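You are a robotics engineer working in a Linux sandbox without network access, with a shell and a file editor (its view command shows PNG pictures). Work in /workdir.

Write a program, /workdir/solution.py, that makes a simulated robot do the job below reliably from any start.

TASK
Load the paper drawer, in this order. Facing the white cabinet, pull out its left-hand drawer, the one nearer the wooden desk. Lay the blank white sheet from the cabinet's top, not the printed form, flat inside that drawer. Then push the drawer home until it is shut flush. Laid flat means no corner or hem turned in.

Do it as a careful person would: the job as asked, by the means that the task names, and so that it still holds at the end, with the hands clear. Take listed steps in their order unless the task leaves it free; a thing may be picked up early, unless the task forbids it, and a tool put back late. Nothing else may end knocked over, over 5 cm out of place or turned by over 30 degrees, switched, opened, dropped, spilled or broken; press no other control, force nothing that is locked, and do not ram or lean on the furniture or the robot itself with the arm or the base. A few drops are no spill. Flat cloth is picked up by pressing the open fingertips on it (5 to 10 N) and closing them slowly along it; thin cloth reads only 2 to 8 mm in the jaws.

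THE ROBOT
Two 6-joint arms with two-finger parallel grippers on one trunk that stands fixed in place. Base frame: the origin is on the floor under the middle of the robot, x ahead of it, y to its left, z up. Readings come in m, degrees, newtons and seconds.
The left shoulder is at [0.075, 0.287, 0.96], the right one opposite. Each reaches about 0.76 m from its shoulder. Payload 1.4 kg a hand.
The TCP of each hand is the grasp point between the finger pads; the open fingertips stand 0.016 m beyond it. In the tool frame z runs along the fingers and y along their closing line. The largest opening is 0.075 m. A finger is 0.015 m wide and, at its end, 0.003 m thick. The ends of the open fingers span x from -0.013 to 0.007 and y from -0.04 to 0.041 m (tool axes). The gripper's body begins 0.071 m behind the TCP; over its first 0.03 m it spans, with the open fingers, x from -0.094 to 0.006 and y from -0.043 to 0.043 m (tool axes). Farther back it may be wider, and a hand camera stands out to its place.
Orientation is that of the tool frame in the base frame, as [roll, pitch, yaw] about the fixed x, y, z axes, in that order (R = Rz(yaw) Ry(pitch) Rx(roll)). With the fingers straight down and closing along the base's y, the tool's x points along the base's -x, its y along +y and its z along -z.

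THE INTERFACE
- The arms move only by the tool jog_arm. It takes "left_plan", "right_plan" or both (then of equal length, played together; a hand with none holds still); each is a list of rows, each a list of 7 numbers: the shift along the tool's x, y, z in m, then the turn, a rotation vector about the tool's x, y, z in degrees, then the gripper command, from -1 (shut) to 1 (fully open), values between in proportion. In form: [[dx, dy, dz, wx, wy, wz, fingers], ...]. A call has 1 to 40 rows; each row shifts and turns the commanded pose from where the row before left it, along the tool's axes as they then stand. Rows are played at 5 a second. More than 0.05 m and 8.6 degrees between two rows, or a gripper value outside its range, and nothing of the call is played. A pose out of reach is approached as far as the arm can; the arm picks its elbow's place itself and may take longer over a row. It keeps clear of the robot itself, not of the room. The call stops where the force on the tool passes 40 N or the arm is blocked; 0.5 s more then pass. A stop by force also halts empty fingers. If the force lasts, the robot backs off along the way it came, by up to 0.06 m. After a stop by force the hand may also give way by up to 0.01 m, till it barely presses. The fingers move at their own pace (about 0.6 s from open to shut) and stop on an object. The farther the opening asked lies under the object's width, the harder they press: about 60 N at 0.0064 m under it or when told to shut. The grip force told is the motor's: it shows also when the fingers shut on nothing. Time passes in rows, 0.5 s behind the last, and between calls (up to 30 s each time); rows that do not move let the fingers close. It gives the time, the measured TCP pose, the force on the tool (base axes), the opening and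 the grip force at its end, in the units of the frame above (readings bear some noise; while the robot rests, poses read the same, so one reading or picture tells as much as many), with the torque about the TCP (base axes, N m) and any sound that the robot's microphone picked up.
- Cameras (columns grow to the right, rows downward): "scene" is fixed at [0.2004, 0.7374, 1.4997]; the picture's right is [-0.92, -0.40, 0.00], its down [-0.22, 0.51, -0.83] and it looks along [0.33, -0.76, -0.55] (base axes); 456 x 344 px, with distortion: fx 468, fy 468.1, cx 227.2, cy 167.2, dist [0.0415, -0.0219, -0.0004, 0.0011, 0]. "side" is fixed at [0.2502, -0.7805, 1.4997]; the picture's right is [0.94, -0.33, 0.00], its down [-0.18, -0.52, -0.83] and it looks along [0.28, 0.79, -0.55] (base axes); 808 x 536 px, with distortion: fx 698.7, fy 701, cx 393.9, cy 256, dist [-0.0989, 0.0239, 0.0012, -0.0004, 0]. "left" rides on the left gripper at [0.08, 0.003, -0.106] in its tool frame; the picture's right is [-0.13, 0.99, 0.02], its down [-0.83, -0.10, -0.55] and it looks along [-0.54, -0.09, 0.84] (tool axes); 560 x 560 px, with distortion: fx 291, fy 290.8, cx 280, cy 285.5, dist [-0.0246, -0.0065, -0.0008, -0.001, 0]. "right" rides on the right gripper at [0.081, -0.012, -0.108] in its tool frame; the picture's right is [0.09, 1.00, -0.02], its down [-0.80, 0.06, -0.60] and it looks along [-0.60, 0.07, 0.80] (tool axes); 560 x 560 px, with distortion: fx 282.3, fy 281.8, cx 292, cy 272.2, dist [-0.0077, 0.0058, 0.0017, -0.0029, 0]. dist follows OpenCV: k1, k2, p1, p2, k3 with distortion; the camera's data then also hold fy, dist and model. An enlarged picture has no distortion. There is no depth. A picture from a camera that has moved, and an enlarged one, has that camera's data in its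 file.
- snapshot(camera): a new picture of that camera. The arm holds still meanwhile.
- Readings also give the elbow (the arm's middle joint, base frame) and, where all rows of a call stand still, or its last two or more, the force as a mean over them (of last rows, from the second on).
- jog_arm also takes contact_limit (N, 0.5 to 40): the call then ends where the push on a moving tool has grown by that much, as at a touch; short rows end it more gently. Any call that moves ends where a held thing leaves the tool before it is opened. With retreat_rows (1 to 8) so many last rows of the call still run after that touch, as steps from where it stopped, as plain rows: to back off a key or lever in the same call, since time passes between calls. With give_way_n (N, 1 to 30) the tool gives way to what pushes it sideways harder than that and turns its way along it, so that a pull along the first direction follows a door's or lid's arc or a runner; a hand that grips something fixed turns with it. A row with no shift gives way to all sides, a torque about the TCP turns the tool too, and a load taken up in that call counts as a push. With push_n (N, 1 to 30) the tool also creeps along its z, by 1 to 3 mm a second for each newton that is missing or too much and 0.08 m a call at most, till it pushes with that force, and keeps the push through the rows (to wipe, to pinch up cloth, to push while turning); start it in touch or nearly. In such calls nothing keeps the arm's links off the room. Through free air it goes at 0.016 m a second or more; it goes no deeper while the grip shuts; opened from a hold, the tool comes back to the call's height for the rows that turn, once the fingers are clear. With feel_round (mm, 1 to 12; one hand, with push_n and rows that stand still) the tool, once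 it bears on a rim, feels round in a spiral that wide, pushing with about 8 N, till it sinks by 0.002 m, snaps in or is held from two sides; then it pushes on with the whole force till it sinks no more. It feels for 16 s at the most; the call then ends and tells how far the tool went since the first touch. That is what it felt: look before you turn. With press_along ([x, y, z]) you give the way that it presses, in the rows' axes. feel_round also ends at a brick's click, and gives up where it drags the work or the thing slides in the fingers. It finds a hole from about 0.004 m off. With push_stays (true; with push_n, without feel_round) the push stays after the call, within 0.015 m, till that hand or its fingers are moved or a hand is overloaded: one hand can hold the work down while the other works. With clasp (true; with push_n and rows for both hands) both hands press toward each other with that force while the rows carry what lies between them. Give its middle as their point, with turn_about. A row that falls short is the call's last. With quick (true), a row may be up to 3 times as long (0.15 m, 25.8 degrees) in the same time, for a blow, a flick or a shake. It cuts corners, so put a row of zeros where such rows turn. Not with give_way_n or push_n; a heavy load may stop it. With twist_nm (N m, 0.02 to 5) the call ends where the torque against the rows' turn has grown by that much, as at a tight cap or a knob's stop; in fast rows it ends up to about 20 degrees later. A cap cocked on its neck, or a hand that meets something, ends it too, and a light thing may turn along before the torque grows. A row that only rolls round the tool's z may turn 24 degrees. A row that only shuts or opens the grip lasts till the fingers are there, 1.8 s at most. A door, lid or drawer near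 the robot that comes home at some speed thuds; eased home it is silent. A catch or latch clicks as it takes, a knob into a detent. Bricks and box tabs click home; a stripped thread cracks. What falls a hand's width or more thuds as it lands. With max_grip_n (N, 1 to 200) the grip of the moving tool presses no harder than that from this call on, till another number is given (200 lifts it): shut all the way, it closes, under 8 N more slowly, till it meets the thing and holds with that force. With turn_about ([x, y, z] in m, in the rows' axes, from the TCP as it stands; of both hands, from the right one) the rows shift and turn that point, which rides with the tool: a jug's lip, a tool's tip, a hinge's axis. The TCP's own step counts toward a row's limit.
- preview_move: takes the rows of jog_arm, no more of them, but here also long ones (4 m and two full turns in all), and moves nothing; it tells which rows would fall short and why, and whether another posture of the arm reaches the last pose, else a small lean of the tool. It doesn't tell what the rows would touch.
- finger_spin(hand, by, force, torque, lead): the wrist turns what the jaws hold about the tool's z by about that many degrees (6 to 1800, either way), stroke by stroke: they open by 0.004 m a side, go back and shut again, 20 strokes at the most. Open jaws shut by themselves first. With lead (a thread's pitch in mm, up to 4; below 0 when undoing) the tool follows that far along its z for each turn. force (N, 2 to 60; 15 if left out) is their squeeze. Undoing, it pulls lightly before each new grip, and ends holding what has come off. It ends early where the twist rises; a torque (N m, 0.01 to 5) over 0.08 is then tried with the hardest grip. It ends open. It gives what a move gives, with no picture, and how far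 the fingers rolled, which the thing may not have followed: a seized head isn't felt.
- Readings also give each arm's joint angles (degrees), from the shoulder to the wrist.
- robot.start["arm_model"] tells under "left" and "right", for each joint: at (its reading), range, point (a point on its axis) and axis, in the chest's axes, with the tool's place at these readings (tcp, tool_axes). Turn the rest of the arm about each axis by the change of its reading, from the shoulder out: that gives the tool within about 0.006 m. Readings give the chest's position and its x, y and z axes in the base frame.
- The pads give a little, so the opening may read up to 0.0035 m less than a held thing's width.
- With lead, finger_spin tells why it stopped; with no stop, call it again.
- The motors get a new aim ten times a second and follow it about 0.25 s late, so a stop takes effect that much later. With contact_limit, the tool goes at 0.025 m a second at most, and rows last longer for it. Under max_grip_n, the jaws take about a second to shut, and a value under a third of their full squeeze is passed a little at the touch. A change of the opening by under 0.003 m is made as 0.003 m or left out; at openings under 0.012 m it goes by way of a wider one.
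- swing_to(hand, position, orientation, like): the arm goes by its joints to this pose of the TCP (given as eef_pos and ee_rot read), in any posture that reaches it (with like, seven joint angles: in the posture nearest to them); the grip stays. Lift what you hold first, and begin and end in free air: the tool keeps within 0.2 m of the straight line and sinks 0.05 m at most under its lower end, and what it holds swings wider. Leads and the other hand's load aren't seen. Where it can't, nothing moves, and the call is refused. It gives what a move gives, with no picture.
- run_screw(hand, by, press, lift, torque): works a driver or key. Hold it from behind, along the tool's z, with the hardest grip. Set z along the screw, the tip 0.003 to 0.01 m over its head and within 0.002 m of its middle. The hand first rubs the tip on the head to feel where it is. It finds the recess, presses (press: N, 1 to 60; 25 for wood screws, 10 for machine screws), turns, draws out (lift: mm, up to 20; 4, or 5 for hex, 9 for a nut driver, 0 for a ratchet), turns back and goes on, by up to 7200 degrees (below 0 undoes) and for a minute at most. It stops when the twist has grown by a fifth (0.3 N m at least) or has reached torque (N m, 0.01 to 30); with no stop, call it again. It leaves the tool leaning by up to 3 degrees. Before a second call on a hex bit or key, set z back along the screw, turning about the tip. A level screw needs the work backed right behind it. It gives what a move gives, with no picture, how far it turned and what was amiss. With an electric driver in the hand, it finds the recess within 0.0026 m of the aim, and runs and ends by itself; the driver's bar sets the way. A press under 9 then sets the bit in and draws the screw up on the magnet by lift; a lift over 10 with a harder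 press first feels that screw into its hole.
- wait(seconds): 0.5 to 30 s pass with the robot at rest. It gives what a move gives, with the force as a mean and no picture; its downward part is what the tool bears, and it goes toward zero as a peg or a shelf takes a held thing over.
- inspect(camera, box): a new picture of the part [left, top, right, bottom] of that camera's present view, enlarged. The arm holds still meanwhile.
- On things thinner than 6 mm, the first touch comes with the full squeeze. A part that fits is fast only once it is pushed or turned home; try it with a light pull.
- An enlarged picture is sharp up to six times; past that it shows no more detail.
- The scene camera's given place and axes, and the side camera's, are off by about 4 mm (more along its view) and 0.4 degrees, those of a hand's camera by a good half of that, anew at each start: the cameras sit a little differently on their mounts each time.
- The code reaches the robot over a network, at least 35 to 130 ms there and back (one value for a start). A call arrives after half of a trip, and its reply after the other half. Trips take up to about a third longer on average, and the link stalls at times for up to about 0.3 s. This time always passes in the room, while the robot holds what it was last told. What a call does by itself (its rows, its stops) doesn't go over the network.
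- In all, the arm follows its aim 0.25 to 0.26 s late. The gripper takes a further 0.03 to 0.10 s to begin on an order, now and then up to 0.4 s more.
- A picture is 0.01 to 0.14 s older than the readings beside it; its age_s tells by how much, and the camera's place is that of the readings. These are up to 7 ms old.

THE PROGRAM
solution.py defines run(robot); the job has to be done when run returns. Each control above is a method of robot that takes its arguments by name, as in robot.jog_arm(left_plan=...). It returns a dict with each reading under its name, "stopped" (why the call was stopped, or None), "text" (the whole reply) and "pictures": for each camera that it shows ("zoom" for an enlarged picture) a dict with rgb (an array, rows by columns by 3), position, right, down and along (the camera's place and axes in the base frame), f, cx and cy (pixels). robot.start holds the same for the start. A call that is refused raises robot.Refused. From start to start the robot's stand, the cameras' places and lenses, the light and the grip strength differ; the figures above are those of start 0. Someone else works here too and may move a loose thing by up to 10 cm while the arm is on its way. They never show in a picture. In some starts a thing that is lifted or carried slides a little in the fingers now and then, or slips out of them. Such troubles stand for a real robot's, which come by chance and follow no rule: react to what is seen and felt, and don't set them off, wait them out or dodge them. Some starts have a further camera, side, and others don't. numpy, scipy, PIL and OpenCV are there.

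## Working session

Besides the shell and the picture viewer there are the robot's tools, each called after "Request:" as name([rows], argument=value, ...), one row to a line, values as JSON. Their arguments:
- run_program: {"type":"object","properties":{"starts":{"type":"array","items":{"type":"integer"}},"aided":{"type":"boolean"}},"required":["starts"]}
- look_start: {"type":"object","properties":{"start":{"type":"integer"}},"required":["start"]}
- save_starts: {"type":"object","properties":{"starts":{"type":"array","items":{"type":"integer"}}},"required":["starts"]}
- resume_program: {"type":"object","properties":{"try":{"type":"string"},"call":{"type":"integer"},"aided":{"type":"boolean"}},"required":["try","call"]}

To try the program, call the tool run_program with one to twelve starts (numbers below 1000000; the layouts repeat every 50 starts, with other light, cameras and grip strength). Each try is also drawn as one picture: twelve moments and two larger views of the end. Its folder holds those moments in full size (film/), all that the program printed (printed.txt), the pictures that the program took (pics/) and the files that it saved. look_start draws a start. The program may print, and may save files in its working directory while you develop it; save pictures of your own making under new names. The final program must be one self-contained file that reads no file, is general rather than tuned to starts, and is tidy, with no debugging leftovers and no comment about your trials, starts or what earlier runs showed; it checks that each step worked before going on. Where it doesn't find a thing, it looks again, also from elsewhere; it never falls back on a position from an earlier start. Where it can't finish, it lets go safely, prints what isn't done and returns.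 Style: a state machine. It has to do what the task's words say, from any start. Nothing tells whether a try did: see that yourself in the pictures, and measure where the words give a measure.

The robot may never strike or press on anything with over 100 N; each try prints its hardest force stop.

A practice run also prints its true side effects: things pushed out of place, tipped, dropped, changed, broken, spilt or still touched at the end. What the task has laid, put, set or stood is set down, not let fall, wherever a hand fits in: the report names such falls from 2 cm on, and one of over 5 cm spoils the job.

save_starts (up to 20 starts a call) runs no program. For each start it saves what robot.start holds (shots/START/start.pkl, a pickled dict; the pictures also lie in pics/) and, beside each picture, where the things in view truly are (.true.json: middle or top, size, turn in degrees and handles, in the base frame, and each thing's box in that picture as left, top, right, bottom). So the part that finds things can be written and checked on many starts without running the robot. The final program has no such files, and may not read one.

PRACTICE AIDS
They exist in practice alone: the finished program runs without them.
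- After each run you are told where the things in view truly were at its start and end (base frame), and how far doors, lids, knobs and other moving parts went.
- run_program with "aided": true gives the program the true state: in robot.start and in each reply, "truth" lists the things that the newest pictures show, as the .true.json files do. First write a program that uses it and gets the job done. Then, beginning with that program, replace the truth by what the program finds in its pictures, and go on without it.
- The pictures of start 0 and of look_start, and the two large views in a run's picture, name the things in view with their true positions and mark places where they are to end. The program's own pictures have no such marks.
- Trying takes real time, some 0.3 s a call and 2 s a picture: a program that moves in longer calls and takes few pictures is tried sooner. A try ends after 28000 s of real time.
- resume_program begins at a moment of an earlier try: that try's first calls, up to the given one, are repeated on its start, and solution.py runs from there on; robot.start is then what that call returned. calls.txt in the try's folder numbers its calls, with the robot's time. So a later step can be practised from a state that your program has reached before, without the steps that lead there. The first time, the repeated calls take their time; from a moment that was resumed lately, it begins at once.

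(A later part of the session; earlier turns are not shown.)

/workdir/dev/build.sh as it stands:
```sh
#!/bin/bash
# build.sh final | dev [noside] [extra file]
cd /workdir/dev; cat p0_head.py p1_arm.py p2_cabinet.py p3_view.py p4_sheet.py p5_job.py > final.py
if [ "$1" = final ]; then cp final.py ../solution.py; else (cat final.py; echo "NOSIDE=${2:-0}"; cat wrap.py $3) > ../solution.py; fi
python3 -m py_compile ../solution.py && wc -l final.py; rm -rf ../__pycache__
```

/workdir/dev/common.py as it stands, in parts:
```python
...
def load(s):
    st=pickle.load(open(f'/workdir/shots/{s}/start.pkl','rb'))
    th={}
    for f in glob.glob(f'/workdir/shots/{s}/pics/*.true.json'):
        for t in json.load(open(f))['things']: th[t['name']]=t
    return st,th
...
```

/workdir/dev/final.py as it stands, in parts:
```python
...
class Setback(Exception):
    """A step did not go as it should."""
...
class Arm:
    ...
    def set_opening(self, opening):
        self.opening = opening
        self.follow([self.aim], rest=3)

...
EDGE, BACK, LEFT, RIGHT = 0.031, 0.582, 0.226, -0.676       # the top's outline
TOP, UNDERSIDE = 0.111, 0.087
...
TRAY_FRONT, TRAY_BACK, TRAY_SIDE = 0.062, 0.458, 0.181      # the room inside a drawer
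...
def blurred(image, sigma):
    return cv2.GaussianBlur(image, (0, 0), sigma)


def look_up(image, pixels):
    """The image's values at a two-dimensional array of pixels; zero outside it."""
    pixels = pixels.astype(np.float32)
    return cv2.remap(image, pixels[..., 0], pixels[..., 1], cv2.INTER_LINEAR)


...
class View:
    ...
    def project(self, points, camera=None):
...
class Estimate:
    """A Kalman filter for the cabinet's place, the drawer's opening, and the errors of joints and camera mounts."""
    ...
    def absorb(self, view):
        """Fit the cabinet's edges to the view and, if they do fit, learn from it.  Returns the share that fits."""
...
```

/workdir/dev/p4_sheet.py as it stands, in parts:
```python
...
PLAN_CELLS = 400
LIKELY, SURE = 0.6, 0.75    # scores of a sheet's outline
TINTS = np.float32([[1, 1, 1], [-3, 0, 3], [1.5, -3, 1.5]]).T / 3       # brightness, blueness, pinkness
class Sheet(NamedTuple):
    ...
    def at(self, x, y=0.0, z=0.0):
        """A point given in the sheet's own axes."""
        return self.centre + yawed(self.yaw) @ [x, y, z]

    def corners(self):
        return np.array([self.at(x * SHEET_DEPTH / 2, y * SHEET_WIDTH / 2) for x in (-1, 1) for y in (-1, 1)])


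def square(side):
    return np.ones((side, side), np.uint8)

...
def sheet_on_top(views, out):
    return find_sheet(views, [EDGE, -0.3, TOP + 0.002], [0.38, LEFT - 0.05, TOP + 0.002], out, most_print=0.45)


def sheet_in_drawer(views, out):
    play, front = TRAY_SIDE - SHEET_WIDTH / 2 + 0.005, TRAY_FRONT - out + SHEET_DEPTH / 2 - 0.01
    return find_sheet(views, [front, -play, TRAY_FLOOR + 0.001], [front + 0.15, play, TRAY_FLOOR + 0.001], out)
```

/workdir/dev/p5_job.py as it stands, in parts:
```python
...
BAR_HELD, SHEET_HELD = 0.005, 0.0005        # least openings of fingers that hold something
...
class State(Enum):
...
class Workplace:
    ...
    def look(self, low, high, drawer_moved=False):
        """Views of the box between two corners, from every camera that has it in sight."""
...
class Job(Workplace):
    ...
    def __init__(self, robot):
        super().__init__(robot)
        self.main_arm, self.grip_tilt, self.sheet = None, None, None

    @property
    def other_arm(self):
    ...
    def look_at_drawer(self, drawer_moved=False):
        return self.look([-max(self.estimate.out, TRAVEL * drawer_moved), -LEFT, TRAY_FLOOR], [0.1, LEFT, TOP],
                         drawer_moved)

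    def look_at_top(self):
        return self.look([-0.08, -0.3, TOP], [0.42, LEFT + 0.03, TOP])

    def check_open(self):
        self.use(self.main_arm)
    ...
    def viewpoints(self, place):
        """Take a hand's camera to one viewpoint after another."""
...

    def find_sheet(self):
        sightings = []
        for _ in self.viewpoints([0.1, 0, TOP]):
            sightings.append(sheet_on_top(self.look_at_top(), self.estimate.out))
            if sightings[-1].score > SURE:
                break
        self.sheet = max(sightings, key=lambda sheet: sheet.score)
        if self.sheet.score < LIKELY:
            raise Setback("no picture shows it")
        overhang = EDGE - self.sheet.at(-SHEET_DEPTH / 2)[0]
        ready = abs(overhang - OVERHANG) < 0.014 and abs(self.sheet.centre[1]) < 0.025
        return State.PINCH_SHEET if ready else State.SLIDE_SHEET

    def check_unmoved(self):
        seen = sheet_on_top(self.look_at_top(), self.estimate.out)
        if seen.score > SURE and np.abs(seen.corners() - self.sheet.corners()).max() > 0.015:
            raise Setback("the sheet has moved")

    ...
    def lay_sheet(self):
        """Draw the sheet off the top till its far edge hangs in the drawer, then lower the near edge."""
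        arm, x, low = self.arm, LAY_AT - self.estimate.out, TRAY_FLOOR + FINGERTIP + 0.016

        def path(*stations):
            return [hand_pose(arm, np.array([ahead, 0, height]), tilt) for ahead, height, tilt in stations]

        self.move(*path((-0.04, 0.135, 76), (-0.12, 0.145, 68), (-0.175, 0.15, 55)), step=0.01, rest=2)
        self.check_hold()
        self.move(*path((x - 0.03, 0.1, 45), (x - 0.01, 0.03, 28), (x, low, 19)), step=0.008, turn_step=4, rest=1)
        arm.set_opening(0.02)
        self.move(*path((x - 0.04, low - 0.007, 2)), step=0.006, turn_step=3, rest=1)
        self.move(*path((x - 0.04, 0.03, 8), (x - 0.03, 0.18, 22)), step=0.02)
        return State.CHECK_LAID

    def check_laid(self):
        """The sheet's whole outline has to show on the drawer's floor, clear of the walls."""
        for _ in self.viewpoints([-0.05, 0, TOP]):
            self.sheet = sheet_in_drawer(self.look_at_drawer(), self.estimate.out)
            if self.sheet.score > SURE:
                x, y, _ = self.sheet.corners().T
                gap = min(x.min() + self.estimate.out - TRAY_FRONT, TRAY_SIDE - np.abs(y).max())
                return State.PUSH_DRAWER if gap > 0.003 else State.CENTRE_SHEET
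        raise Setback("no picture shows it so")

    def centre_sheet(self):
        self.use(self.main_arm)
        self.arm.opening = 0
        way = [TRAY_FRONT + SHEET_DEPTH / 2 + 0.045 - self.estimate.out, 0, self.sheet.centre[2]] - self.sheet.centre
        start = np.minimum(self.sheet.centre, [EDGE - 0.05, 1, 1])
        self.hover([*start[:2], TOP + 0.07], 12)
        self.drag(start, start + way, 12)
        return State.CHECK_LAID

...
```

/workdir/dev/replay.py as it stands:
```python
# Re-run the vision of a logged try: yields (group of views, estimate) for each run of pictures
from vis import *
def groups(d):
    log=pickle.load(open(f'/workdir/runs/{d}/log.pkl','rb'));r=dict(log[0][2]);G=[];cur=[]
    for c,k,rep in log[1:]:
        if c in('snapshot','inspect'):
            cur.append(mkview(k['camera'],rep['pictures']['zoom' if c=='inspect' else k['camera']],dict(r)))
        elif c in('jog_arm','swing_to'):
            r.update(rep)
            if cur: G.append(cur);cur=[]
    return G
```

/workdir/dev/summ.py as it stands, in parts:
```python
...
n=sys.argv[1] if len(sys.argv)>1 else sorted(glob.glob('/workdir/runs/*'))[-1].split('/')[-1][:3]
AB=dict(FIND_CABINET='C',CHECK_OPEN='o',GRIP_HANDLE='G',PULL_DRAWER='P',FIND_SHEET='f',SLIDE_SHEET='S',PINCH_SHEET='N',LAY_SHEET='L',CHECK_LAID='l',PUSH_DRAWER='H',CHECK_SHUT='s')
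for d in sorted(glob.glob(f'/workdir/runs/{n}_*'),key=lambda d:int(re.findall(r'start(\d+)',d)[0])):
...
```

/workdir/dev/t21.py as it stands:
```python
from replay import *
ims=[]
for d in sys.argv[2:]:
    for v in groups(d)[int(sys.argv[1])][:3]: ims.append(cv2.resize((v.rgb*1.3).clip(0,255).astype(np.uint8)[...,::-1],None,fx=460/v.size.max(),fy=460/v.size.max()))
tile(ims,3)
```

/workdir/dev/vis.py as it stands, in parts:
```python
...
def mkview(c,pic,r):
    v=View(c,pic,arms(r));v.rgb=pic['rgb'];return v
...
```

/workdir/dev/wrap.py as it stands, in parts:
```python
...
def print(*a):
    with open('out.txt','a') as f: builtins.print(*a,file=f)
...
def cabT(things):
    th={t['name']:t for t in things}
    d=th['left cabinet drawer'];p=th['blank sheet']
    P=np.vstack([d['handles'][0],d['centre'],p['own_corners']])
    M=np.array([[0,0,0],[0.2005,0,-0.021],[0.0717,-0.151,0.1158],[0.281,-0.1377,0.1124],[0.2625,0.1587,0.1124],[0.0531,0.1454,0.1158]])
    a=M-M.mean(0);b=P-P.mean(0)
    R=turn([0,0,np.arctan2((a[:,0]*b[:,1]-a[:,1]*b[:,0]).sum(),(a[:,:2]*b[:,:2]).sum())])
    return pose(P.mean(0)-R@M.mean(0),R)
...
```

Request:
run_program(starts=[25,28,37,39,30,33,40,16,9,32], aided=true)

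```text
start 25: the program ran to its end; ended at 213 s after 108 calls; force stops 0; side effects: none; picture: runs/020_start25/film.png
truly, at the start (base frame, m): left cabinet drawer middle [0.737, -0.013, 0.728], slid to 0.0 (shut 0.0, open 0.33); blank sheet middle [0.704, -0.008, 0.862], its own corners [[0.604, -0.16, 0.865], [0.813, -0.153, 0.861], [0.804, 0.144, 0.861], [0.594, 0.137, 0.865]], 100% lying open
truly, at the end (base frame, m): left cabinet drawer middle [0.737, -0.013, 0.728], slid to 0.0 (shut 0.0, open 0.33); blank sheet middle [0.796, -0.01, 0.691], its own corners [[0.69, -0.158, 0.694], [0.9, -0.159, 0.69], [0.902, 0.138, 0.69], [0.692, 0.139, 0.694]], 100% lying open
truly, parts that move: left cabinet drawer slides from 0 (shut) to 330 (open) mm: 0 at the start, 0 to 277.1 on the way, 0 at the end; left cabinet door turns from 0 (shut) to 100 (open) degrees: 0 at the start, 0 to 0 on the way, 0 at the end

start 28: the program ran to its end; ended at 201 s after 98 calls; force stops 0; side effects: none; picture: runs/020_start28/film.png
truly, at the start (base frame, m): left cabinet drawer middle [0.745, -0.037, 0.715], slid to 0.0 (shut 0.0, open 0.33); blank sheet middle [0.711, -0.036, 0.849], its own corners [[0.626, -0.196, 0.852], [0.834, -0.17, 0.848], [0.797, 0.125, 0.848], [0.589, 0.099, 0.852]], 100% lying open
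truly, at the end (base frame, m): left cabinet drawer middle [0.745, -0.037, 0.715], slid to -0.0 (shut 0.0, open 0.33); blank sheet middle [0.804, -0.028, 0.678], its own corners [[0.712, -0.184, 0.681], [0.921, -0.168, 0.677], [0.897, 0.129, 0.677], [0.688, 0.112, 0.681]], 100% lying open
truly, parts that move: left cabinet drawer slides from 0 (shut) to 330 (open) mm: 0 at the start, 0 to 283.4 on the way, -0 at the end; left cabinet door turns from 0 (shut) to 100 (open) degrees: 0 at the start, 0 to 0 on the way, 0 at the end

start 37: the program ran to its end; ended at 226 s after 120 calls; force stops 0; side effects: none; picture: runs/020_start37/film.png
truly, at the start (base frame, m): left cabinet drawer middle [0.714, -0.034, 0.725], slid to 0.0 (shut 0.0, open 0.33); blank sheet middle [0.681, -0.027, 0.859], its own corners [[0.568, -0.169, 0.862], [0.777, -0.181, 0.859], [0.795, 0.116, 0.859], [0.585, 0.128, 0.862]], 100% lying open
truly, at the end (base frame, m): left cabinet drawer middle [0.714, -0.034, 0.725], slid to -0.0 (shut 0.0, open 0.33); blank sheet middle [0.775, -0.036, 0.688], its own corners [[0.655, -0.172, 0.691], [0.863, -0.195, 0.688], [0.896, 0.101, 0.688], [0.687, 0.123, 0.691]], 100% lying open
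truly, parts that move: left cabinet drawer slides from 0 (shut) to 330 (open) mm: 0 at the start, 0 to 241.7 on the way, -0 at the end; left cabinet door turns from 0 (shut) to 100 (open) degrees: 0 at the start, 0 to 0 on the way, 0 at the end; right cabinet drawer slides from 0 (shut) to 330 (open) mm: 0 at the start, 0 to 0 on the way, 0 at the end

start 39: the program ran to its end; ended at 193 s after 95 calls; force stops 0; side effects: none; picture: runs/020_start39/film.png
truly, at the start (base frame, m): left cabinet drawer middle [0.731, -0.052, 0.715], slid to 0.0 (shut 0.0, open 0.33); blank sheet middle [0.697, -0.048, 0.849], its own corners [[0.601, -0.203, 0.852], [0.811, -0.19, 0.849], [0.792, 0.106, 0.849], [0.583, 0.094, 0.852]], 100% lying open
truly, at the end (base frame, m): left cabinet drawer middle [0.731, -0.052, 0.715], slid to -0.0 (shut 0.0, open 0.33); blank sheet middle [0.783, -0.044, 0.678], its own corners [[0.684, -0.196, 0.681], [0.894, -0.188, 0.678], [0.882, 0.109, 0.678], [0.673, 0.101, 0.681]], 100% lying open
truly, parts that move: left cabinet drawer slides from 0 (shut) to 330 (open) mm: 0 at the start, 0 to 265.9 on the way, -0 at the end; left cabinet door turns from 0 (shut) to 100 (open) degrees: 0 at the start, 0 to 0 on the way, 0 at the end

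start 30: the program ran to its end; ended at 171 s after 93 calls; force stops 0; side effects: none; picture: runs/020_start30/film.png
truly, at the start (base frame, m): left cabinet drawer middle [0.707, 0.038, 0.719], slid to 0.0 (shut 0.0, open 0.33); blank sheet middle [0.673, 0.038, 0.853], its own corners [[0.596, -0.127, 0.856], [0.803, -0.09, 0.852], [0.75, 0.202, 0.852], [0.544, 0.165, 0.856]], 100% lying open
truly, at the end (base frame, m): left cabinet drawer middle [0.707, 0.038, 0.719], slid to 0.0 (shut 0.0, open 0.33); blank sheet middle [0.716, 0.04, 0.682], its own corners [[0.656, -0.132, 0.685], [0.858, -0.074, 0.681], [0.776, 0.211, 0.681], [0.574, 0.154, 0.685]], 100% lying open
truly, parts that move: left cabinet drawer slides from 0 (shut) to 330 (open) mm: 0 at the start, 0 to 257.6 on the way, 0 at the end; left cabinet door turns from 0 (shut) to 100 (open) degrees: 0 at the start, 0 to 0 on the way, 0 at the end

start 33: the program ran to its end; ended at 163 s after 86 calls; force stops 0; side effects: none; picture: runs/020_start33/film.png
truly, at the start (base frame, m): left cabinet drawer middle [0.716, -0.012, 0.713], slid to 0.0 (shut 0.0, open 0.33); blank sheet middle [0.682, -0.009, 0.847], its own corners [[0.587, -0.164, 0.85], [0.796, -0.15, 0.847], [0.777, 0.146, 0.847], [0.568, 0.133, 0.85]], 100% lying open
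truly, at the end (base frame, m): left cabinet drawer middle [0.716, -0.012, 0.713], slid to 0.0 (shut 0.0, open 0.33); blank sheet middle [0.69, -0.006, 0.676], its own corners [[0.589, -0.157, 0.679], [0.799, -0.152, 0.676], [0.792, 0.145, 0.676], [0.582, 0.14, 0.679]], 100% lying open
truly, parts that move: left cabinet drawer slides from 0 (shut) to 330 (open) mm: 0 at the start, 0 to 247.9 on the way, 0 at the end; left cabinet door turns from 0 (shut) to 100 (open) degrees: 0 at the start, 0 to 0 on the way, 0 at the end

start 40: the program ran to its end; ended at 161 s after 81 calls; force stops 0; side effects: none; picture: runs/020_start40/film.png
truly, at the start (base frame, m): left cabinet drawer middle [0.747, 0.038, 0.714], slid to 0.0 (shut 0.0, open 0.33); blank sheet middle [0.713, 0.041, 0.848], its own corners [[0.622, -0.116, 0.851], [0.831, -0.098, 0.847], [0.805, 0.198, 0.847], [0.596, 0.179, 0.851]], 100% lying open
truly, at the end (base frame, m): left cabinet drawer middle [0.747, 0.038, 0.714], slid to 0.0 (shut 0.0, open 0.33); blank sheet middle [0.786, 0.038, 0.677], its own corners [[0.681, -0.111, 0.68], [0.891, -0.111, 0.676], [0.892, 0.186, 0.676], [0.682, 0.186, 0.68]], 100% lying open
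truly, parts that move: left cabinet drawer slides from 0 (shut) to 330 (open) mm: 0 at the start, 0 to 285 on the way, 0 at the end; left cabinet door turns from 0 (shut) to 100 (open) degrees: 0 at the start, 0 to 0 on the way, 0 at the end

start 16: the program ran to its end; ended at 193 s after 92 calls; force stops 0; side effects: none; picture: runs/020_start16/film.png
truly, at the start (base frame, m): left cabinet drawer middle [0.747, -0.226, 0.726], slid to 0.0 (shut 0.0, open 0.33); blank sheet middle [0.723, -0.202, 0.86], its own corners [[0.552, -0.265, 0.863], [0.725, -0.384, 0.86], [0.894, -0.14, 0.86], [0.721, -0.02, 0.863]], 100% lying open
truly, at the end (base frame, m): left cabinet drawer middle [0.747, -0.226, 0.726], slid to -0.0 (shut 0.0, open 0.33); blank sheet middle [0.75, -0.229, 0.689], its own corners [[0.569, -0.253, 0.692], [0.711, -0.407, 0.689], [0.93, -0.207, 0.689], [0.788, -0.052, 0.692]], 100% lying open
truly, parts that move: left cabinet drawer slides from 0 (shut) to 330 (open) mm: 0 at the start, 0 to 284.2 on the way, -0 at the end; left cabinet door turns from 0 (shut) to 100 (open) degrees: 0 at the start, 0 to 0 on the way, 0 at the end

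start 9: the program ran to its end; ended at 185 s after 86 calls; force stops 0; side effects: none; picture: runs/020_start9/film.png
truly, at the start (base frame, m): left cabinet drawer middle [0.761, -0.248, 0.73], slid to 0.0 (shut 0.0, open 0.33); blank sheet middle [0.738, -0.223, 0.864], its own corners [[0.564, -0.275, 0.867], [0.728, -0.405, 0.864], [0.913, -0.172, 0.864], [0.748, -0.042, 0.867]], 100% lying open; right cabinet drawer middle [0.46, -0.584, 0.73], slid to 0.0 (shut 0.0, open 0.33)
truly, at the end (base frame, m): left cabinet drawer middle [0.761, -0.248, 0.73], slid to -0.0 (shut 0.0, open 0.33); blank sheet middle [0.809, -0.287, 0.693], its own corners [[0.632, -0.328, 0.696], [0.789, -0.467, 0.693], [0.986, -0.245, 0.693], [0.829, -0.106, 0.696]], 100% lying open
truly, parts that move: left cabinet drawer slides from 0 (shut) to 330 (open) mm: 0 at the start, 0 to 287.2 on the way, -0 at the end; right cabinet drawer slides from 0 (shut) to 330 (open) mm: 0 at the start, 0 to 0 on the way, 0 at the end; left cabinet door turns from 0 (shut) to 100 (open) degrees: 0 at the start, 0 to 0 on the way, 0 at the end

start 32: the program ran to its end; ended at 238 s after 109 calls; force stops 0; side effects: none; picture: runs/020_start32/film.png
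truly, at the start (base frame, m): left cabinet drawer middle [0.744, -0.255, 0.719], slid to 0.0 (shut 0.0, open 0.33); blank sheet middle [0.72, -0.231, 0.852], its own corners [[0.55, -0.293, 0.856], [0.722, -0.413, 0.852], [0.891, -0.169, 0.852], [0.719, -0.049, 0.856]], 100% lying open; right cabinet drawer middle [0.465, -0.608, 0.719], slid to 0.0 (shut 0.0, open 0.33)
truly, at the end (base frame, m): left cabinet drawer middle [0.744, -0.255, 0.719], slid to -0.0 (shut 0.0, open 0.33); blank sheet middle [0.793, -0.291, 0.681], its own corners [[0.619, -0.344, 0.685], [0.784, -0.473, 0.681], [0.967, -0.239, 0.681], [0.802, -0.11, 0.685]], 100% lying open
truly, parts that move: left cabinet drawer slides from 0 (shut) to 330 (open) mm: 0 at the start, 0 to 288.3 on the way, -0 at the end; right cabinet drawer slides from 0 (shut) to 330 (open) mm: 0 at the start, 0 to 0 on the way, 0 at the end; left cabinet door turns from 0 (shut) to 100 (open) degrees: 0 at the start, 0 to 0 on the way, 0 at the end
```

```bash
cd /workdir/dev && python3 summ.py
```

```text
9 CoGPofSfNLlHs srv 0.81 out 0.2869 0.0004 sc 1.26 1.06 1.38 1.28 1.35 F G12 P15 S6 L7 H21 Done: th cpu 54
          80.6 l [0.073 0.017 0.203] tilt 79 q [ 40.  83.  19.  -1.  93. -88.] F [-6.  0.  2.] 0.0  ['left hand out of reach, approached as far as the arm can: row 1 (row 1: the arm is stretched; short by 0.
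          81.6 l [0.074 0.018 0.205] tilt 80 q [ 40.  84.  17.   0.  93. -88.] F [-5. -0.  2.] 0.0  ['left hand out of reach, approached as far as the arm can: row 1 (row 1: the arm is stretched; short by 0.
16 CoGPofSfNl?lHs srv 0.87 out 0.2865 0.0007 sc 1.21 1.09 1.29 1.00 1.22 1.26 F G12 P14 S8 H23 Done: th cpu 57
       Could not lay the sheet in the drawer: injected slip.
          145.4 l [-0.071 -0.005 -0.043] tilt 15 q [ 42.  90.  18.  57.  90. -89.] F [-5. -0.  6.] 0.0  ['left hand out of reach, approached as far as the arm can: row 4 (row 4: the arm is stretched; short b
          147.7 l [-0.087 -0.003  0.034] tilt 11 q [ 42.  83.  16.  71.  89. -89.] F [-2. -0.  0.] 0.0  ["left hand out of reach, approached as far as the arm can: row 8 (row 8: the arm can't take that pose 
25 CoGPofSfSfSfNLlHs srv 0.85 out 0.2777 0.0004 sc 1.08 0.88 0.92 0.82 0.96 0.93 1.09 0.99 1.13 F G9 P20 S13 L5 H14 Done: th cpu 68
          83.7 l [0.204 0.008 0.12 ] tilt 62 q [ 28.  86.  18.  15.  91. -88.] F [-7.  2.  3.] 0.0  ['left hand out of reach, approached as far as the arm can: row 14 (row 14: the arm is stretched; short by 
       Could not slide the sheet over the top's edge: the sheet has moved.
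28 CoGPofSfSfNLlHs srv 0.79 out 0.2856 0.0005 sc 0.82 0.70 0.83 0.77 0.91 0.82 1.06 F G8 P22 S8 L9 H15 Done: th cpu 60
          83.9 l [0.216 0.084 0.127] tilt 64 q [ 24.  87.  17.  14.  92. -88.] F [-5.  2.  4.] 0.0  ['left hand out of reach, approached as far as the arm can: row 8 (row 8: the arm is stretched; short by 0.
30 CoGPofSfNl?lHs srv 0.79 out 0.2598 -0.0002 sc 1.27 1.19 1.33 1.13 1.30 1.33 F G6 P19 S9 H10 Done: th cpu 58
       Could not lay the sheet in the drawer: injected slip.
32 CoGPofSfSfSfNLlHs srv 0.87 out 0.2887 0.0005 sc 1.36 0.92 0.92 0.92 1.46 1.23 1.40 1.30 1.33 F G10 P14 S6 L7 H23 Done: th cpu 71
       Could not slide the sheet over the top's edge: the sheet has moved.
33 CoGPofSfNlHs srv 0.83 out 0.2489 0.0004 sc 1.38 1.37 1.46 1.21 1.30 F G6 P18 S6 H13 Done: th cpu 52
       Could not lay the sheet in the drawer: injected slip.
37 CoGPofSfSfNLlHs srv 0.78 out 0.2428 0.0006 sc 0.70 0.72 0.72 0.65 0.80 0.75 0.69 0.66 0.71 0.63 1.02 F G5 P20 S8 L6 H12 Done: th cpu 72
39 CoGPofSfSfNLlHs srv 0.79 out 0.2682 -0.0001 sc 1.09 0.79 0.95 0.90 1.18 0.88 1.11 F G8 P23 S15 L12 H14 Done: th cpu 62
       Could not slide the sheet over the top's edge: the sheet has moved.
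40 CoGPofSfNlHs srv 0.86 out 0.2876 0.0004 sc 1.19 0.88 1.33 0.88 1.37 F G6 P24 S5 H13 Done: th cpu 56
       Could not lay the sheet in the drawer: injected slip.
```

```bash
cd /workdir/dev && python3 t21.py 5 020_start37 020_start28; grep -n "sheet \[\|TRUE\|^[A-Z]" ../runs/020_start37/out.txt | sed -n '/FIND_SHEET/,/LAY/p' | cut -c1-140
```

```text
34:FIND_SHEET
37:   sheet [0.167 0.004 0.113] yaw 3.6 score 0.70
40:   sheet [0.167 0.004 0.113] yaw 3.6 score 0.72
44:   sheet [0.169 0.004 0.113] yaw 3.6 score 0.72
48:   TRUE [[0.078, -0.154, 0.116], [0.288, -0.138, 0.113], [0.266, 0.158, 0.113], [0.057, 0.143, 0.116]] 1.0 0.2417
50:   TRUE [[0.106, -0.206, 0.116], [0.309, -0.157, 0.113], [0.241, 0.132, 0.113], [0.037, 0.083, 0.116]] 1.0 0.2417
52:   TRUE [[0.097, -0.206, 0.116], [0.302, -0.162, 0.113], [0.239, 0.129, 0.113], [0.034, 0.085, 0.116]] 1.0 0.2417
53:SLIDE_SHEET
56:   sheet [ 0.168 -0.039  0.113] yaw 12.0 score 0.65
58:   TRUE [[0.101, -0.207, 0.116], [0.306, -0.164, 0.113], [0.244, 0.126, 0.113], [0.038, 0.083, 0.116]] 1.0 0.2417
60:   TRUE [[0.031, -0.207, 0.116], [0.235, -0.16, 0.113], [0.169, 0.129, 0.113], [-0.036, 0.082, 0.113]] 1.0 0.2417
62:   TRUE [[0.025, -0.203, 0.117], [0.228, -0.152, 0.113], [0.155, 0.136, 0.113], [-0.049, 0.085, 0.109]] 1.0 0.2417
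63:FIND_SHEET
66:   sheet [ 0.089 -0.034  0.113] yaw 14.4 score 0.80
67:SLIDE_SHEET
70:   sheet [ 0.087 -0.035  0.113] yaw 14.4 score 0.75
72:   TRUE [[0.029, -0.206, 0.117], [0.232, -0.154, 0.113], [0.159, 0.134, 0.113], [-0.044, 0.082, 0.111]] 1.0 0.2417
74:   TRUE [[0.022, -0.181, 0.117], [0.227, -0.133, 0.113], [0.158, 0.156, 0.113], [-0.046, 0.108, 0.11]] 1.0 0.2417
76:   TRUE [[0.013, -0.176, 0.117], [0.218, -0.127, 0.113], [0.148, 0.162, 0.113], [-0.056, 0.113, 0.105]] 1.0 0.2417
77:FIND_SHEET
80:   sheet [ 0.078 -0.006  0.113] yaw 14.4 score 0.69
83:   sheet [ 0.078 -0.008  0.113] yaw 14.4 score 0.66
87:   sheet [ 0.078 -0.008  0.113] yaw 14.4 score 0.71
88:PINCH_SHEET
94:   sheet [ 0.077 -0.006  0.113] yaw 13.2 score 0.63
96:   TRUE [[0.014, -0.175, 0.119], [0.218, -0.127, 0.113], [0.148, 0.162, 0.113], [-0.056, 0.112, 0.117]] 1.0 0.2417
97:LAY_SHEET
```

View /workdir/dev/m1.png

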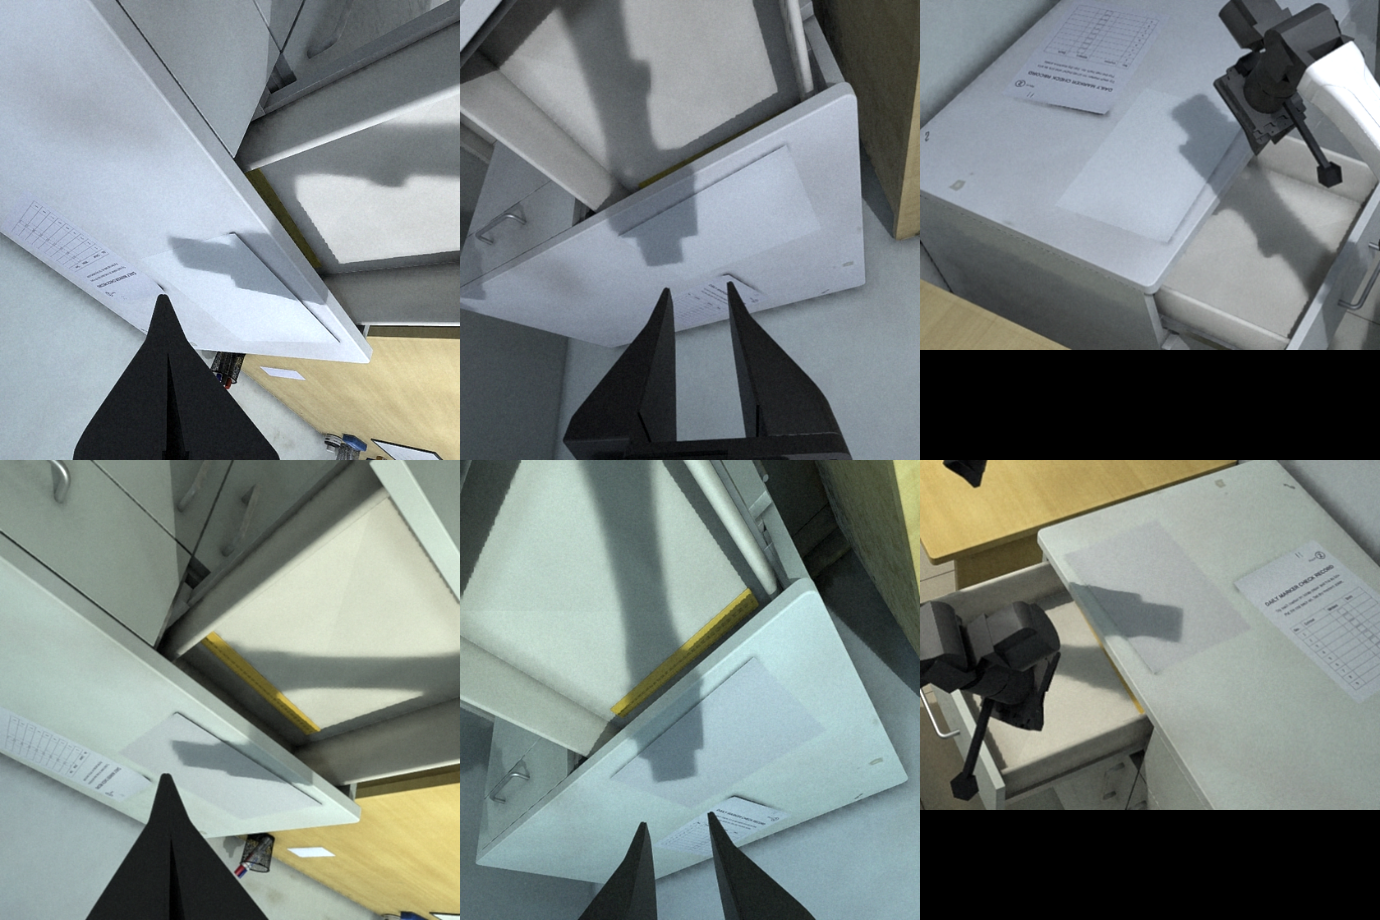

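Request:
save_starts(starts=[500,501,502,503,504,505,506,507,508,509,510,511,512,513,514,515,516,517,518,519])

```text
shots/500: start.pkl, pics/000_scene.true.json, pics/000_right.true.json, pics/000_left.true.json, pics/000_side.true.json
shots/501: start.pkl, pics/000_scene.true.json, pics/000_right.true.json, pics/000_left.true.json, pics/000_side.true.json
shots/502: start.pkl, pics/000_scene.true.json, pics/000_right.true.json, pics/000_left.true.json, pics/000_side.true.json
shots/503: start.pkl, pics/000_scene.true.json, pics/000_right.true.json, pics/000_left.true.json, pics/000_side.true.json
shots/504: start.pkl, pics/000_scene.true.json, pics/000_right.true.json, pics/000_left.true.json, pics/000_side.true.json
shots/505: start.pkl, pics/000_scene.true.json, pics/000_right.true.json, pics/000_left.true.json, pics/000_side.true.json
shots/506: start.pkl, pics/000_scene.true.json, pics/000_right.true.json, pics/000_left.true.json, pics/000_side.true.json
shots/507: start.pkl, pics/000_scene.true.json, pics/000_right.true.json, pics/000_left.true.json, pics/000_side.true.json
shots/508: start.pkl, pics/000_scene.true.json, pics/000_right.true.json, pics/000_left.true.json, pics/000_side.true.json
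shots/509: start.pkl, pics/000_scene.true.json, pics/000_right.true.json, pics/000_left.true.json, pics/000_side.true.json
shots/510: start.pkl, pics/000_scene.true.json, pics/000_right.true.json, pics/000_left.true.json, pics/000_side.true.json
shots/511: start.pkl, pics/000_scene.true.json, pics/000_right.true.json, pics/000_left.true.json, pics/000_side.true.json
shots/512: start.pkl, pics/000_scene.true.json, pics/000_right.true.json, pics/000_left.true.json, pics/000_side.true.json
shots/513: start.pkl, pics/000_scene.true.json, pics/000_right.true.json, pics/000_left.true.json, pics/000_side.true.json
shots/514: start.pkl, pics/000_scene.true.json, pics/000_right.true.json, pics/000_left.true.json, pics/000_side.true.json
shots/515: start.pkl, pics/000_scene.true.json, pics/000_right.true.json, pics/000_left.true.json, pics/000_side.true.json
shots/516: start.pkl, pics/000_scene.true.json, pics/000_right.true.json, pics/000_left.true.json, pics/000_side.true.json
shots/517: start.pkl, pics/000_scene.true.json, pics/000_right.true.json, pics/000_left.true.json, pics/000_side.true.json
shots/518: start.pkl, pics/000_scene.true.json, pics/000_right.true.json, pics/000_left.true.json, pics/000_side.true.json
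shots/519: start.pkl, pics/000_scene.true.json, pics/000_right.true.json, pics/000_left.true.json, pics/000_side.true.json
```

Request:
save_starts(starts=[520,521,522,523,524,525,526,527,528,529,530,531,532,533,534,535,536,537,538,539])

```text
shots/520: start.pkl, pics/000_scene.true.json, pics/000_right.true.json, pics/000_left.true.json, pics/000_side.true.json
shots/521: start.pkl, pics/000_scene.true.json, pics/000_right.true.json, pics/000_left.true.json, pics/000_side.true.json
shots/522: start.pkl, pics/000_scene.true.json, pics/000_right.true.json, pics/000_left.true.json, pics/000_side.true.json
shots/523: start.pkl, pics/000_scene.true.json, pics/000_right.true.json, pics/000_left.true.json, pics/000_side.true.json
shots/524: start.pkl, pics/000_scene.true.json, pics/000_right.true.json, pics/000_left.true.json, pics/000_side.true.json
shots/525: start.pkl, pics/000_scene.true.json, pics/000_right.true.json, pics/000_left.true.json, pics/000_side.true.json
shots/526: start.pkl, pics/000_scene.true.json, pics/000_right.true.json, pics/000_left.true.json, pics/000_side.true.json
shots/527: start.pkl, pics/000_scene.true.json, pics/000_right.true.json, pics/000_left.true.json, pics/000_side.true.json
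shots/528: start.pkl, pics/000_scene.true.json, pics/000_right.true.json, pics/000_left.true.json, pics/000_side.true.json
shots/529: start.pkl, pics/000_scene.true.json, pics/000_right.true.json, pics/000_left.true.json, pics/000_side.true.json
shots/530: start.pkl, pics/000_scene.true.json, pics/000_right.true.json, pics/000_left.true.json, pics/000_side.true.json
shots/531: start.pkl, pics/000_scene.true.json, pics/000_right.true.json, pics/000_left.true.json, pics/000_side.true.json
shots/532: start.pkl, pics/000_scene.true.json, pics/000_right.true.json, pics/000_left.true.json, pics/000_side.true.json
shots/533: start.pkl, pics/000_scene.true.json, pics/000_right.true.json, pics/000_left.true.json, pics/000_side.true.json
shots/534: start.pkl, pics/000_scene.true.json, pics/000_right.true.json, pics/000_left.true.json, pics/000_side.true.json
shots/535: start.pkl, pics/000_scene.true.json, pics/000_right.true.json, pics/000_left.true.json, pics/000_side.true.json
shots/536: start.pkl, pics/000_scene.true.json, pics/000_right.true.json, pics/000_left.true.json, pics/000_side.true.json
shots/537: start.pkl, pics/000_scene.true.json, pics/000_right.true.json, pics/000_left.true.json, pics/000_side.true.json
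shots/538: start.pkl, pics/000_scene.true.json, pics/000_right.true.json, pics/000_left.true.json, pics/000_side.true.json
shots/539: start.pkl, pics/000_scene.true.json, pics/000_right.true.json, pics/000_left.true.json, pics/000_side.true.json
```

Request:
save_starts(starts=[540,541,542,543,544,545,546,547,548,549,550,551,552,553,554,555,556,557,558,559])

```text
shots/540: start.pkl, pics/000_scene.true.json, pics/000_right.true.json, pics/000_left.true.json, pics/000_side.true.json
shots/541: start.pkl, pics/000_scene.true.json, pics/000_right.true.json, pics/000_left.true.json, pics/000_side.true.json
shots/542: start.pkl, pics/000_scene.true.json, pics/000_right.true.json, pics/000_left.true.json, pics/000_side.true.json
shots/543: start.pkl, pics/000_scene.true.json, pics/000_right.true.json, pics/000_left.true.json, pics/000_side.true.json
shots/544: start.pkl, pics/000_scene.true.json, pics/000_right.true.json, pics/000_left.true.json, pics/000_side.true.json
shots/545: start.pkl, pics/000_scene.true.json, pics/000_right.true.json, pics/000_left.true.json, pics/000_side.true.json
shots/546: start.pkl, pics/000_scene.true.json, pics/000_right.true.json, pics/000_left.true.json, pics/000_side.true.json
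shots/547: start.pkl, pics/000_scene.true.json, pics/000_right.true.json, pics/000_left.true.json, pics/000_side.true.json
shots/548: start.pkl, pics/000_scene.true.json, pics/000_right.true.json, pics/000_left.true.json, pics/000_side.true.json
shots/549: start.pkl, pics/000_scene.true.json, pics/000_right.true.json, pics/000_left.true.json, pics/000_side.true.json
shots/550: start.pkl, pics/000_scene.true.json, pics/000_right.true.json, pics/000_left.true.json, pics/000_side.true.json
shots/551: start.pkl, pics/000_scene.true.json, pics/000_right.true.json, pics/000_left.true.json, pics/000_side.true.json
shots/552: start.pkl, pics/000_scene.true.json, pics/000_right.true.json, pics/000_left.true.json, pics/000_side.true.json
shots/553: start.pkl, pics/000_scene.true.json, pics/000_right.true.json, pics/000_left.true.json, pics/000_side.true.json
shots/554: start.pkl, pics/000_scene.true.json, pics/000_right.true.json, pics/000_left.true.json, pics/000_side.true.json
shots/555: start.pkl, pics/000_scene.true.json, pics/000_right.true.json, pics/000_left.true.json, pics/000_side.true.json
shots/556: start.pkl, pics/000_scene.true.json, pics/000_right.true.json, pics/000_left.true.json, pics/000_side.true.json
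shots/557: start.pkl, pics/000_scene.true.json, pics/000_right.true.json, pics/000_left.true.json, pics/000_side.true.json
shots/558: start.pkl, pics/000_scene.true.json, pics/000_right.true.json, pics/000_left.true.json, pics/000_side.true.json
shots/559: start.pkl, pics/000_scene.true.json, pics/000_right.true.json, pics/000_left.true.json, pics/000_side.true.json
```

Request:
save_starts(starts=[560,561,562,563,564,565,566,567,568,569,570,571,572,573,574,575,576,577,578,579])

```text
shots/560: start.pkl, pics/000_scene.true.json, pics/000_right.true.json, pics/000_left.true.json, pics/000_side.true.json
shots/561: start.pkl, pics/000_scene.true.json, pics/000_right.true.json, pics/000_left.true.json, pics/000_side.true.json
shots/562: start.pkl, pics/000_scene.true.json, pics/000_right.true.json, pics/000_left.true.json, pics/000_side.true.json
shots/563: start.pkl, pics/000_scene.true.json, pics/000_right.true.json, pics/000_left.true.json, pics/000_side.true.json
shots/564: start.pkl, pics/000_scene.true.json, pics/000_right.true.json, pics/000_left.true.json, pics/000_side.true.json
shots/565: start.pkl, pics/000_scene.true.json, pics/000_right.true.json, pics/000_left.true.json, pics/000_side.true.json
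shots/566: start.pkl, pics/000_scene.true.json, pics/000_right.true.json, pics/000_left.true.json, pics/000_side.true.json
shots/567: start.pkl, pics/000_scene.true.json, pics/000_right.true.json, pics/000_left.true.json, pics/000_side.true.json
shots/568: start.pkl, pics/000_scene.true.json, pics/000_right.true.json, pics/000_left.true.json, pics/000_side.true.json
shots/569: start.pkl, pics/000_scene.true.json, pics/000_right.true.json, pics/000_left.true.json, pics/000_side.true.json
shots/570: start.pkl, pics/000_scene.true.json, pics/000_right.true.json, pics/000_left.true.json, pics/000_side.true.json
shots/571: start.pkl, pics/000_scene.true.json, pics/000_right.true.json, pics/000_left.true.json, pics/000_side.true.json
shots/572: start.pkl, pics/000_scene.true.json, pics/000_right.true.json, pics/000_left.true.json, pics/000_side.true.json
shots/573: start.pkl, pics/000_scene.true.json, pics/000_right.true.json, pics/000_left.true.json, pics/000_side.true.json
shots/574: start.pkl, pics/000_scene.true.json, pics/000_right.true.json, pics/000_left.true.json, pics/000_side.true.json
shots/575: start.pkl, pics/000_scene.true.json, pics/000_right.true.json, pics/000_left.true.json, pics/000_side.true.json
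shots/576: start.pkl, pics/000_scene.true.json, pics/000_right.true.json, pics/000_left.true.json, pics/000_side.true.json
shots/577: start.pkl, pics/000_scene.true.json, pics/000_right.true.json, pics/000_left.true.json, pics/000_side.true.json
shots/578: start.pkl, pics/000_scene.true.json, pics/000_right.true.json, pics/000_left.true.json, pics/000_side.true.json
shots/579: start.pkl, pics/000_scene.true.json, pics/000_right.true.json, pics/000_left.true.json, pics/000_side.true.json
```

Request:
save_starts(starts=[580,581,582,583,584,585,586,587,588,589,590,591,592,593,594,595,596,597,598,599])

```text
shots/580: start.pkl, pics/000_scene.true.json, pics/000_right.true.json, pics/000_left.true.json, pics/000_side.true.json
shots/581: start.pkl, pics/000_scene.true.json, pics/000_right.true.json, pics/000_left.true.json, pics/000_side.true.json
shots/582: start.pkl, pics/000_scene.true.json, pics/000_right.true.json, pics/000_left.true.json, pics/000_side.true.json
shots/583: start.pkl, pics/000_scene.true.json, pics/000_right.true.json, pics/000_left.true.json, pics/000_side.true.json
shots/584: start.pkl, pics/000_scene.true.json, pics/000_right.true.json, pics/000_left.true.json, pics/000_side.true.json
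shots/585: start.pkl, pics/000_scene.true.json, pics/000_right.true.json, pics/000_left.true.json, pics/000_side.true.json
shots/586: start.pkl, pics/000_scene.true.json, pics/000_right.true.json, pics/000_left.true.json, pics/000_side.true.json
shots/587: start.pkl, pics/000_scene.true.json, pics/000_right.true.json, pics/000_left.true.json, pics/000_side.true.json
shots/588: start.pkl, pics/000_scene.true.json, pics/000_right.true.json, pics/000_left.true.json, pics/000_side.true.json
shots/589: start.pkl, pics/000_scene.true.json, pics/000_right.true.json, pics/000_left.true.json, pics/000_side.true.json
shots/590: start.pkl, pics/000_scene.true.json, pics/000_right.true.json, pics/000_left.true.json, pics/000_side.true.json
shots/591: start.pkl, pics/000_scene.true.json, pics/000_right.true.json, pics/000_left.true.json, pics/000_side.true.json
shots/592: start.pkl, pics/000_scene.true.json, pics/000_right.true.json, pics/000_left.true.json, pics/000_side.true.json
shots/593: start.pkl, pics/000_scene.true.json, pics/000_right.true.json, pics/000_left.true.json, pics/000_side.true.json
shots/594: start.pkl, pics/000_scene.true.json, pics/000_right.true.json, pics/000_left.true.json, pics/000_side.true.json
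shots/595: start.pkl, pics/000_scene.true.json, pics/000_right.true.json, pics/000_left.true.json, pics/000_side.true.json
shots/596: start.pkl, pics/000_scene.true.json, pics/000_right.true.json, pics/000_left.true.json, pics/000_side.true.json
shots/597: start.pkl, pics/000_scene.true.json, pics/000_right.true.json, pics/000_left.true.json, pics/000_side.true.json
shots/598: start.pkl, pics/000_scene.true.json, pics/000_right.true.json, pics/000_left.true.json, pics/000_side.true.json
shots/599: start.pkl, pics/000_scene.true.json, pics/000_right.true.json, pics/000_left.true.json, pics/000_side.true.json
```

```bash
cd /workdir/dev && cat > t22.py <<'EOF'
from vis import *
from multiprocessing import Pool
def one(s):
    st,th=load(s)
    try: R,t,yaw=cabT(th)
    except KeyError: return None
    E=Estimate(np.r_[t,yaw]);V={c:mkview(c,st['pictures'][c],st) for c in('side','scene') if c in st['pictures']}
    sup=[E.absorb(v) for v in V.values()]
    v=list(V.values())[0];S=Sheet(np.array([.167,.0038,TOP]),3.6,0)
    ys=np.linspace(-.13,.13,60);xs=np.linspace(-.04,.09,30)
    def samp(d):
        P=np.array([S.at(.105+d,y) for y in ys]+[S.at(x,k*(.1485+d)) for x in xs for k in(-1,1)])
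        return look_up(blurred(v.colour,1.2),v.project(P)[None])[0]@TINTS
    c=np.median(samp(-.008)-samp(.008),0)
    sh=sheet_on_top([V['scene']],0)
    return s,np.linalg.norm(c),c,sh.score,np.abs(sh.corners()-S.corners()).max(),np.array(sup),np.percentile(v.rgb,[50,97])
cv2.setNumThreads(1)
with Pool(2) as p: R=[r for r in p.map(one,sorted(int(x) for x in os.listdir('/workdir/shots'))) if r]
print(len(R),'no side:',[r[0] for r in R if len(r[5])<2])
f=lambda r:print(r[0],'%.3f'%r[1],r[2],'score %.2f err %.3f'%r[3:5],r[5],r[6])
for r in sorted(R,key=lambda r:r[1])[:12]: f(r)
print()
for r in sorted(R,key=lambda r:r[3])[:8]: f(r)
print()
for r in sorted(R,key=lambda r:r[5].mean())[:6]: f(r)
print()
for r in sorted(R,key=lambda r:r[6][1])[:3]+sorted(R,key=lambda r:r[6][1])[-3:]: f(r)
EOF
OMP_NUM_THREADS=1 python3 t22.py
```

```text
160 no side: []
599 0.011 [-0.003  0.008 -0.007] score 1.27 err 0.002 [0.854 0.758] [ 90. 255.]
588 0.014 [-0.003  0.003  0.014] score 0.55 err 0.002 [0.639 0.877] [ 96. 169.]
518 0.027 [0.002 0.023 0.015] score 1.16 err 0.002 [0.719 0.765] [ 98. 152.]
82 0.032 [0.006 0.027 0.016] score 0.90 err 0.002 [0.648 0.707] [ 72. 137.]
572 0.035 [-0.034 -0.006  0.006] score 0.39 err 0.083 [0.789 0.608] [ 86. 145.]
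539 0.035 [0.01  0.02  0.027] score 1.11 err 0.002 [0.839 0.749] [108. 166.]
522 0.035 [ 0.018 -0.023  0.019] score 0.61 err 0.005 [0.729 0.74 ] [ 83. 159.]
544 0.035 [0.025 0.013 0.022] score 0.96 err 0.002 [0.782 0.668] [ 90. 146.]
542 0.036 [0.02  0.023 0.019] score 0.82 err 0.002 [0.915 0.957] [106. 169.]
7 0.036 [0.016 0.017 0.028] score 1.14 err 0.002 [0.87  0.753] [ 95. 159.]
1 0.036 [0.017 0.031 0.009] score 0.76 err 0.002 [0.72  0.615] [109. 154.]
576 0.038 [-0.022  0.027  0.015] score 0.99 err 0.002 [0.83  0.837] [ 94. 161.]

572 0.035 [-0.034 -0.006  0.006] score 0.39 err 0.083 [0.789 0.608] [ 86. 145.]
503 0.072 [-0.066  0.024  0.017] score 0.46 err 0.002 [0.903 0.719] [ 93. 141.]
588 0.014 [-0.003  0.003  0.014] score 0.55 err 0.002 [0.639 0.877] [ 96. 169.]
519 0.047 [-0.01   0.037  0.026] score 0.57 err 0.002 [0.948 0.712] [100. 140.]
28 0.046 [-0.038  0.019  0.018] score 0.58 err 0.002 [0.802 0.723] [ 96. 184.]
520 0.095 [0.091 0.016 0.024] score 0.58 err 0.002 [0.72  0.704] [ 78. 145.]
39 0.048 [0.005 0.037 0.029] score 0.61 err 0.002 [0.848 0.717] [115. 156.]
522 0.035 [ 0.018 -0.023  0.019] score 0.61 err 0.005 [0.729 0.74 ] [ 83. 159.]

19 0.043 [0.04  0.015 0.003] score 1.01 err 0.042 [0.743 0.477] [ 96. 153.]
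14 0.115 [-0.113  0.018  0.012] score 0.73 err 0.002 [0.627 0.677] [ 96. 167.]
1 0.036 [0.017 0.031 0.009] score 0.76 err 0.002 [0.72  0.615] [109. 154.]
82 0.032 [0.006 0.027 0.016] score 0.90 err 0.002 [0.648 0.707] [ 72. 137.]
558 0.124 [0.119 0.032 0.008] score 1.35 err 0.002 [0.635 0.723] [ 88. 137.]
536 0.113 [0.112 0.012 0.01 ] score 1.00 err 0.004 [0.71  0.674] [ 94. 125.]

568 0.098 [0.094 0.021 0.02 ] score 1.25 err 0.002 [0.688 0.734] [ 56. 115.]
555 0.090 [-0.086  0.022  0.014] score 0.89 err 0.002 [0.905 0.7  ] [ 71. 123.]
42 0.145 [0.136 0.045 0.026] score 1.27 err 0.002 [0.674 0.743] [ 65. 125.]
516 0.052 [0.025 0.037 0.027] score 1.42 err 0.002 [0.785 0.741] [119. 197.]
515 0.060 [0.032 0.046 0.021] score 1.25 err 0.002 [0.648 0.789] [101. 198.]
599 0.011 [-0.003  0.008 -0.007] score 1.27 err 0.002 [0.854 0.758] [ 90. 255.]
```

```bash
cd /workdir/dev && python3 - <<'EOF'
def sub(f,a,b):
    s=open(f).read();assert s.count(a)==1,(f,a,s.count(a));open(f,'w').write(s.replace(a,b))
sub('p4_sheet.py',"LIKELY, SURE = 0.6, 0.75    # scores of a sheet's outline","FAINT, SURE = 0.3, 0.75     # scores of a sheet's outline")
sub('p4_sheet.py','''for x in (-1, 1) for y in (-1, 1)])
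''','''for x in (-1, 1) for y in (-1, 1)])

    def lies_like(self, other):
        return np.abs(self.corners() - other.corners()).max() < 0.015
''')
f='p5_job.py'
s=open(f).read()
a=s.index('    def find_sheet(self):');b=s.index('        overhang = EDGE')
s=s[:a]+'''    def search(self, place, sight, expected):
        """The sheet as one viewpoint shows it clearly or, where it is expected, as two show it faintly."""
        sightings = []
        for _ in self.viewpoints(place):
            sheet = sight()
            if sheet.score > SURE or expected and any(map(sheet.lies_like, sightings)):
                return sheet
            if sheet.score > FAINT:
                sightings.append(sheet)
        raise Setback("no picture shows that")

    def sight_on_top(self):
        return sheet_on_top(self.look([-0.08, -0.3, TOP], [0.42, LEFT + 0.03, TOP]), self.estimate.out)

    def sight_in_drawer(self):
        return sheet_in_drawer(self.look_at_drawer(), self.estimate.out)

    def find_sheet(self):
        self.sheet = self.search([0.1, 0, TOP], self.sight_on_top, expected=not self.set_down)
'''+s[b:]
a=s.index('    def check_laid(self):');b=s.index('    def centre_sheet(self):')
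s=s[:a]+'''    def check_laid(self):
        """The sheet's outline has to show on the drawer's floor, at its full size and clear of the walls."""
        self.sheet = self.search([-0.05, 0, TOP], self.sight_in_drawer, expected=self.set_down)
        x, y, _ = self.sheet.corners().T
        gap = min(x.min() + self.estimate.out - TRAY_FRONT, TRAY_SIDE - np.abs(y).max())
        return State.PUSH_DRAWER if gap > 0.003 else State.CENTRE_SHEET

'''+s[b:]
open(f,'w').write(s)
sub(f,'''    def look_at_top(self):
        return self.look([-0.08, -0.3, TOP], [0.42, LEFT + 0.03, TOP])

''','')
sub(f,'''        seen = sheet_on_top(self.look_at_top(), self.estimate.out)
        if seen.score > SURE and np.abs(seen.corners() - self.sheet.corners()).max() > 0.015:''','''        seen = self.sight_on_top()
        if seen.score > SURE and not seen.lies_like(self.sheet):''')
sub(f,'''        self.main_arm, self.grip_tilt, self.sheet = None, None, None
''','''        self.main_arm, self.grip_tilt, self.sheet = None, None, None
        self.set_down = False
''')
sub(f,'''        arm.set_opening(0.02)
''','''        self.set_down = arm.width > SHEET_HELD
        arm.set_opening(0.02)
''')
EOF
sed -i "s/CHECK_LAID='l',/CHECK_LAID='l',CENTRE_SHEET='Z',/" summ.py; ./build.sh dev 1;  awk 'length>120{print FILENAME": "FNR": "length}' final.py
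```

```text
1067 final.py
```

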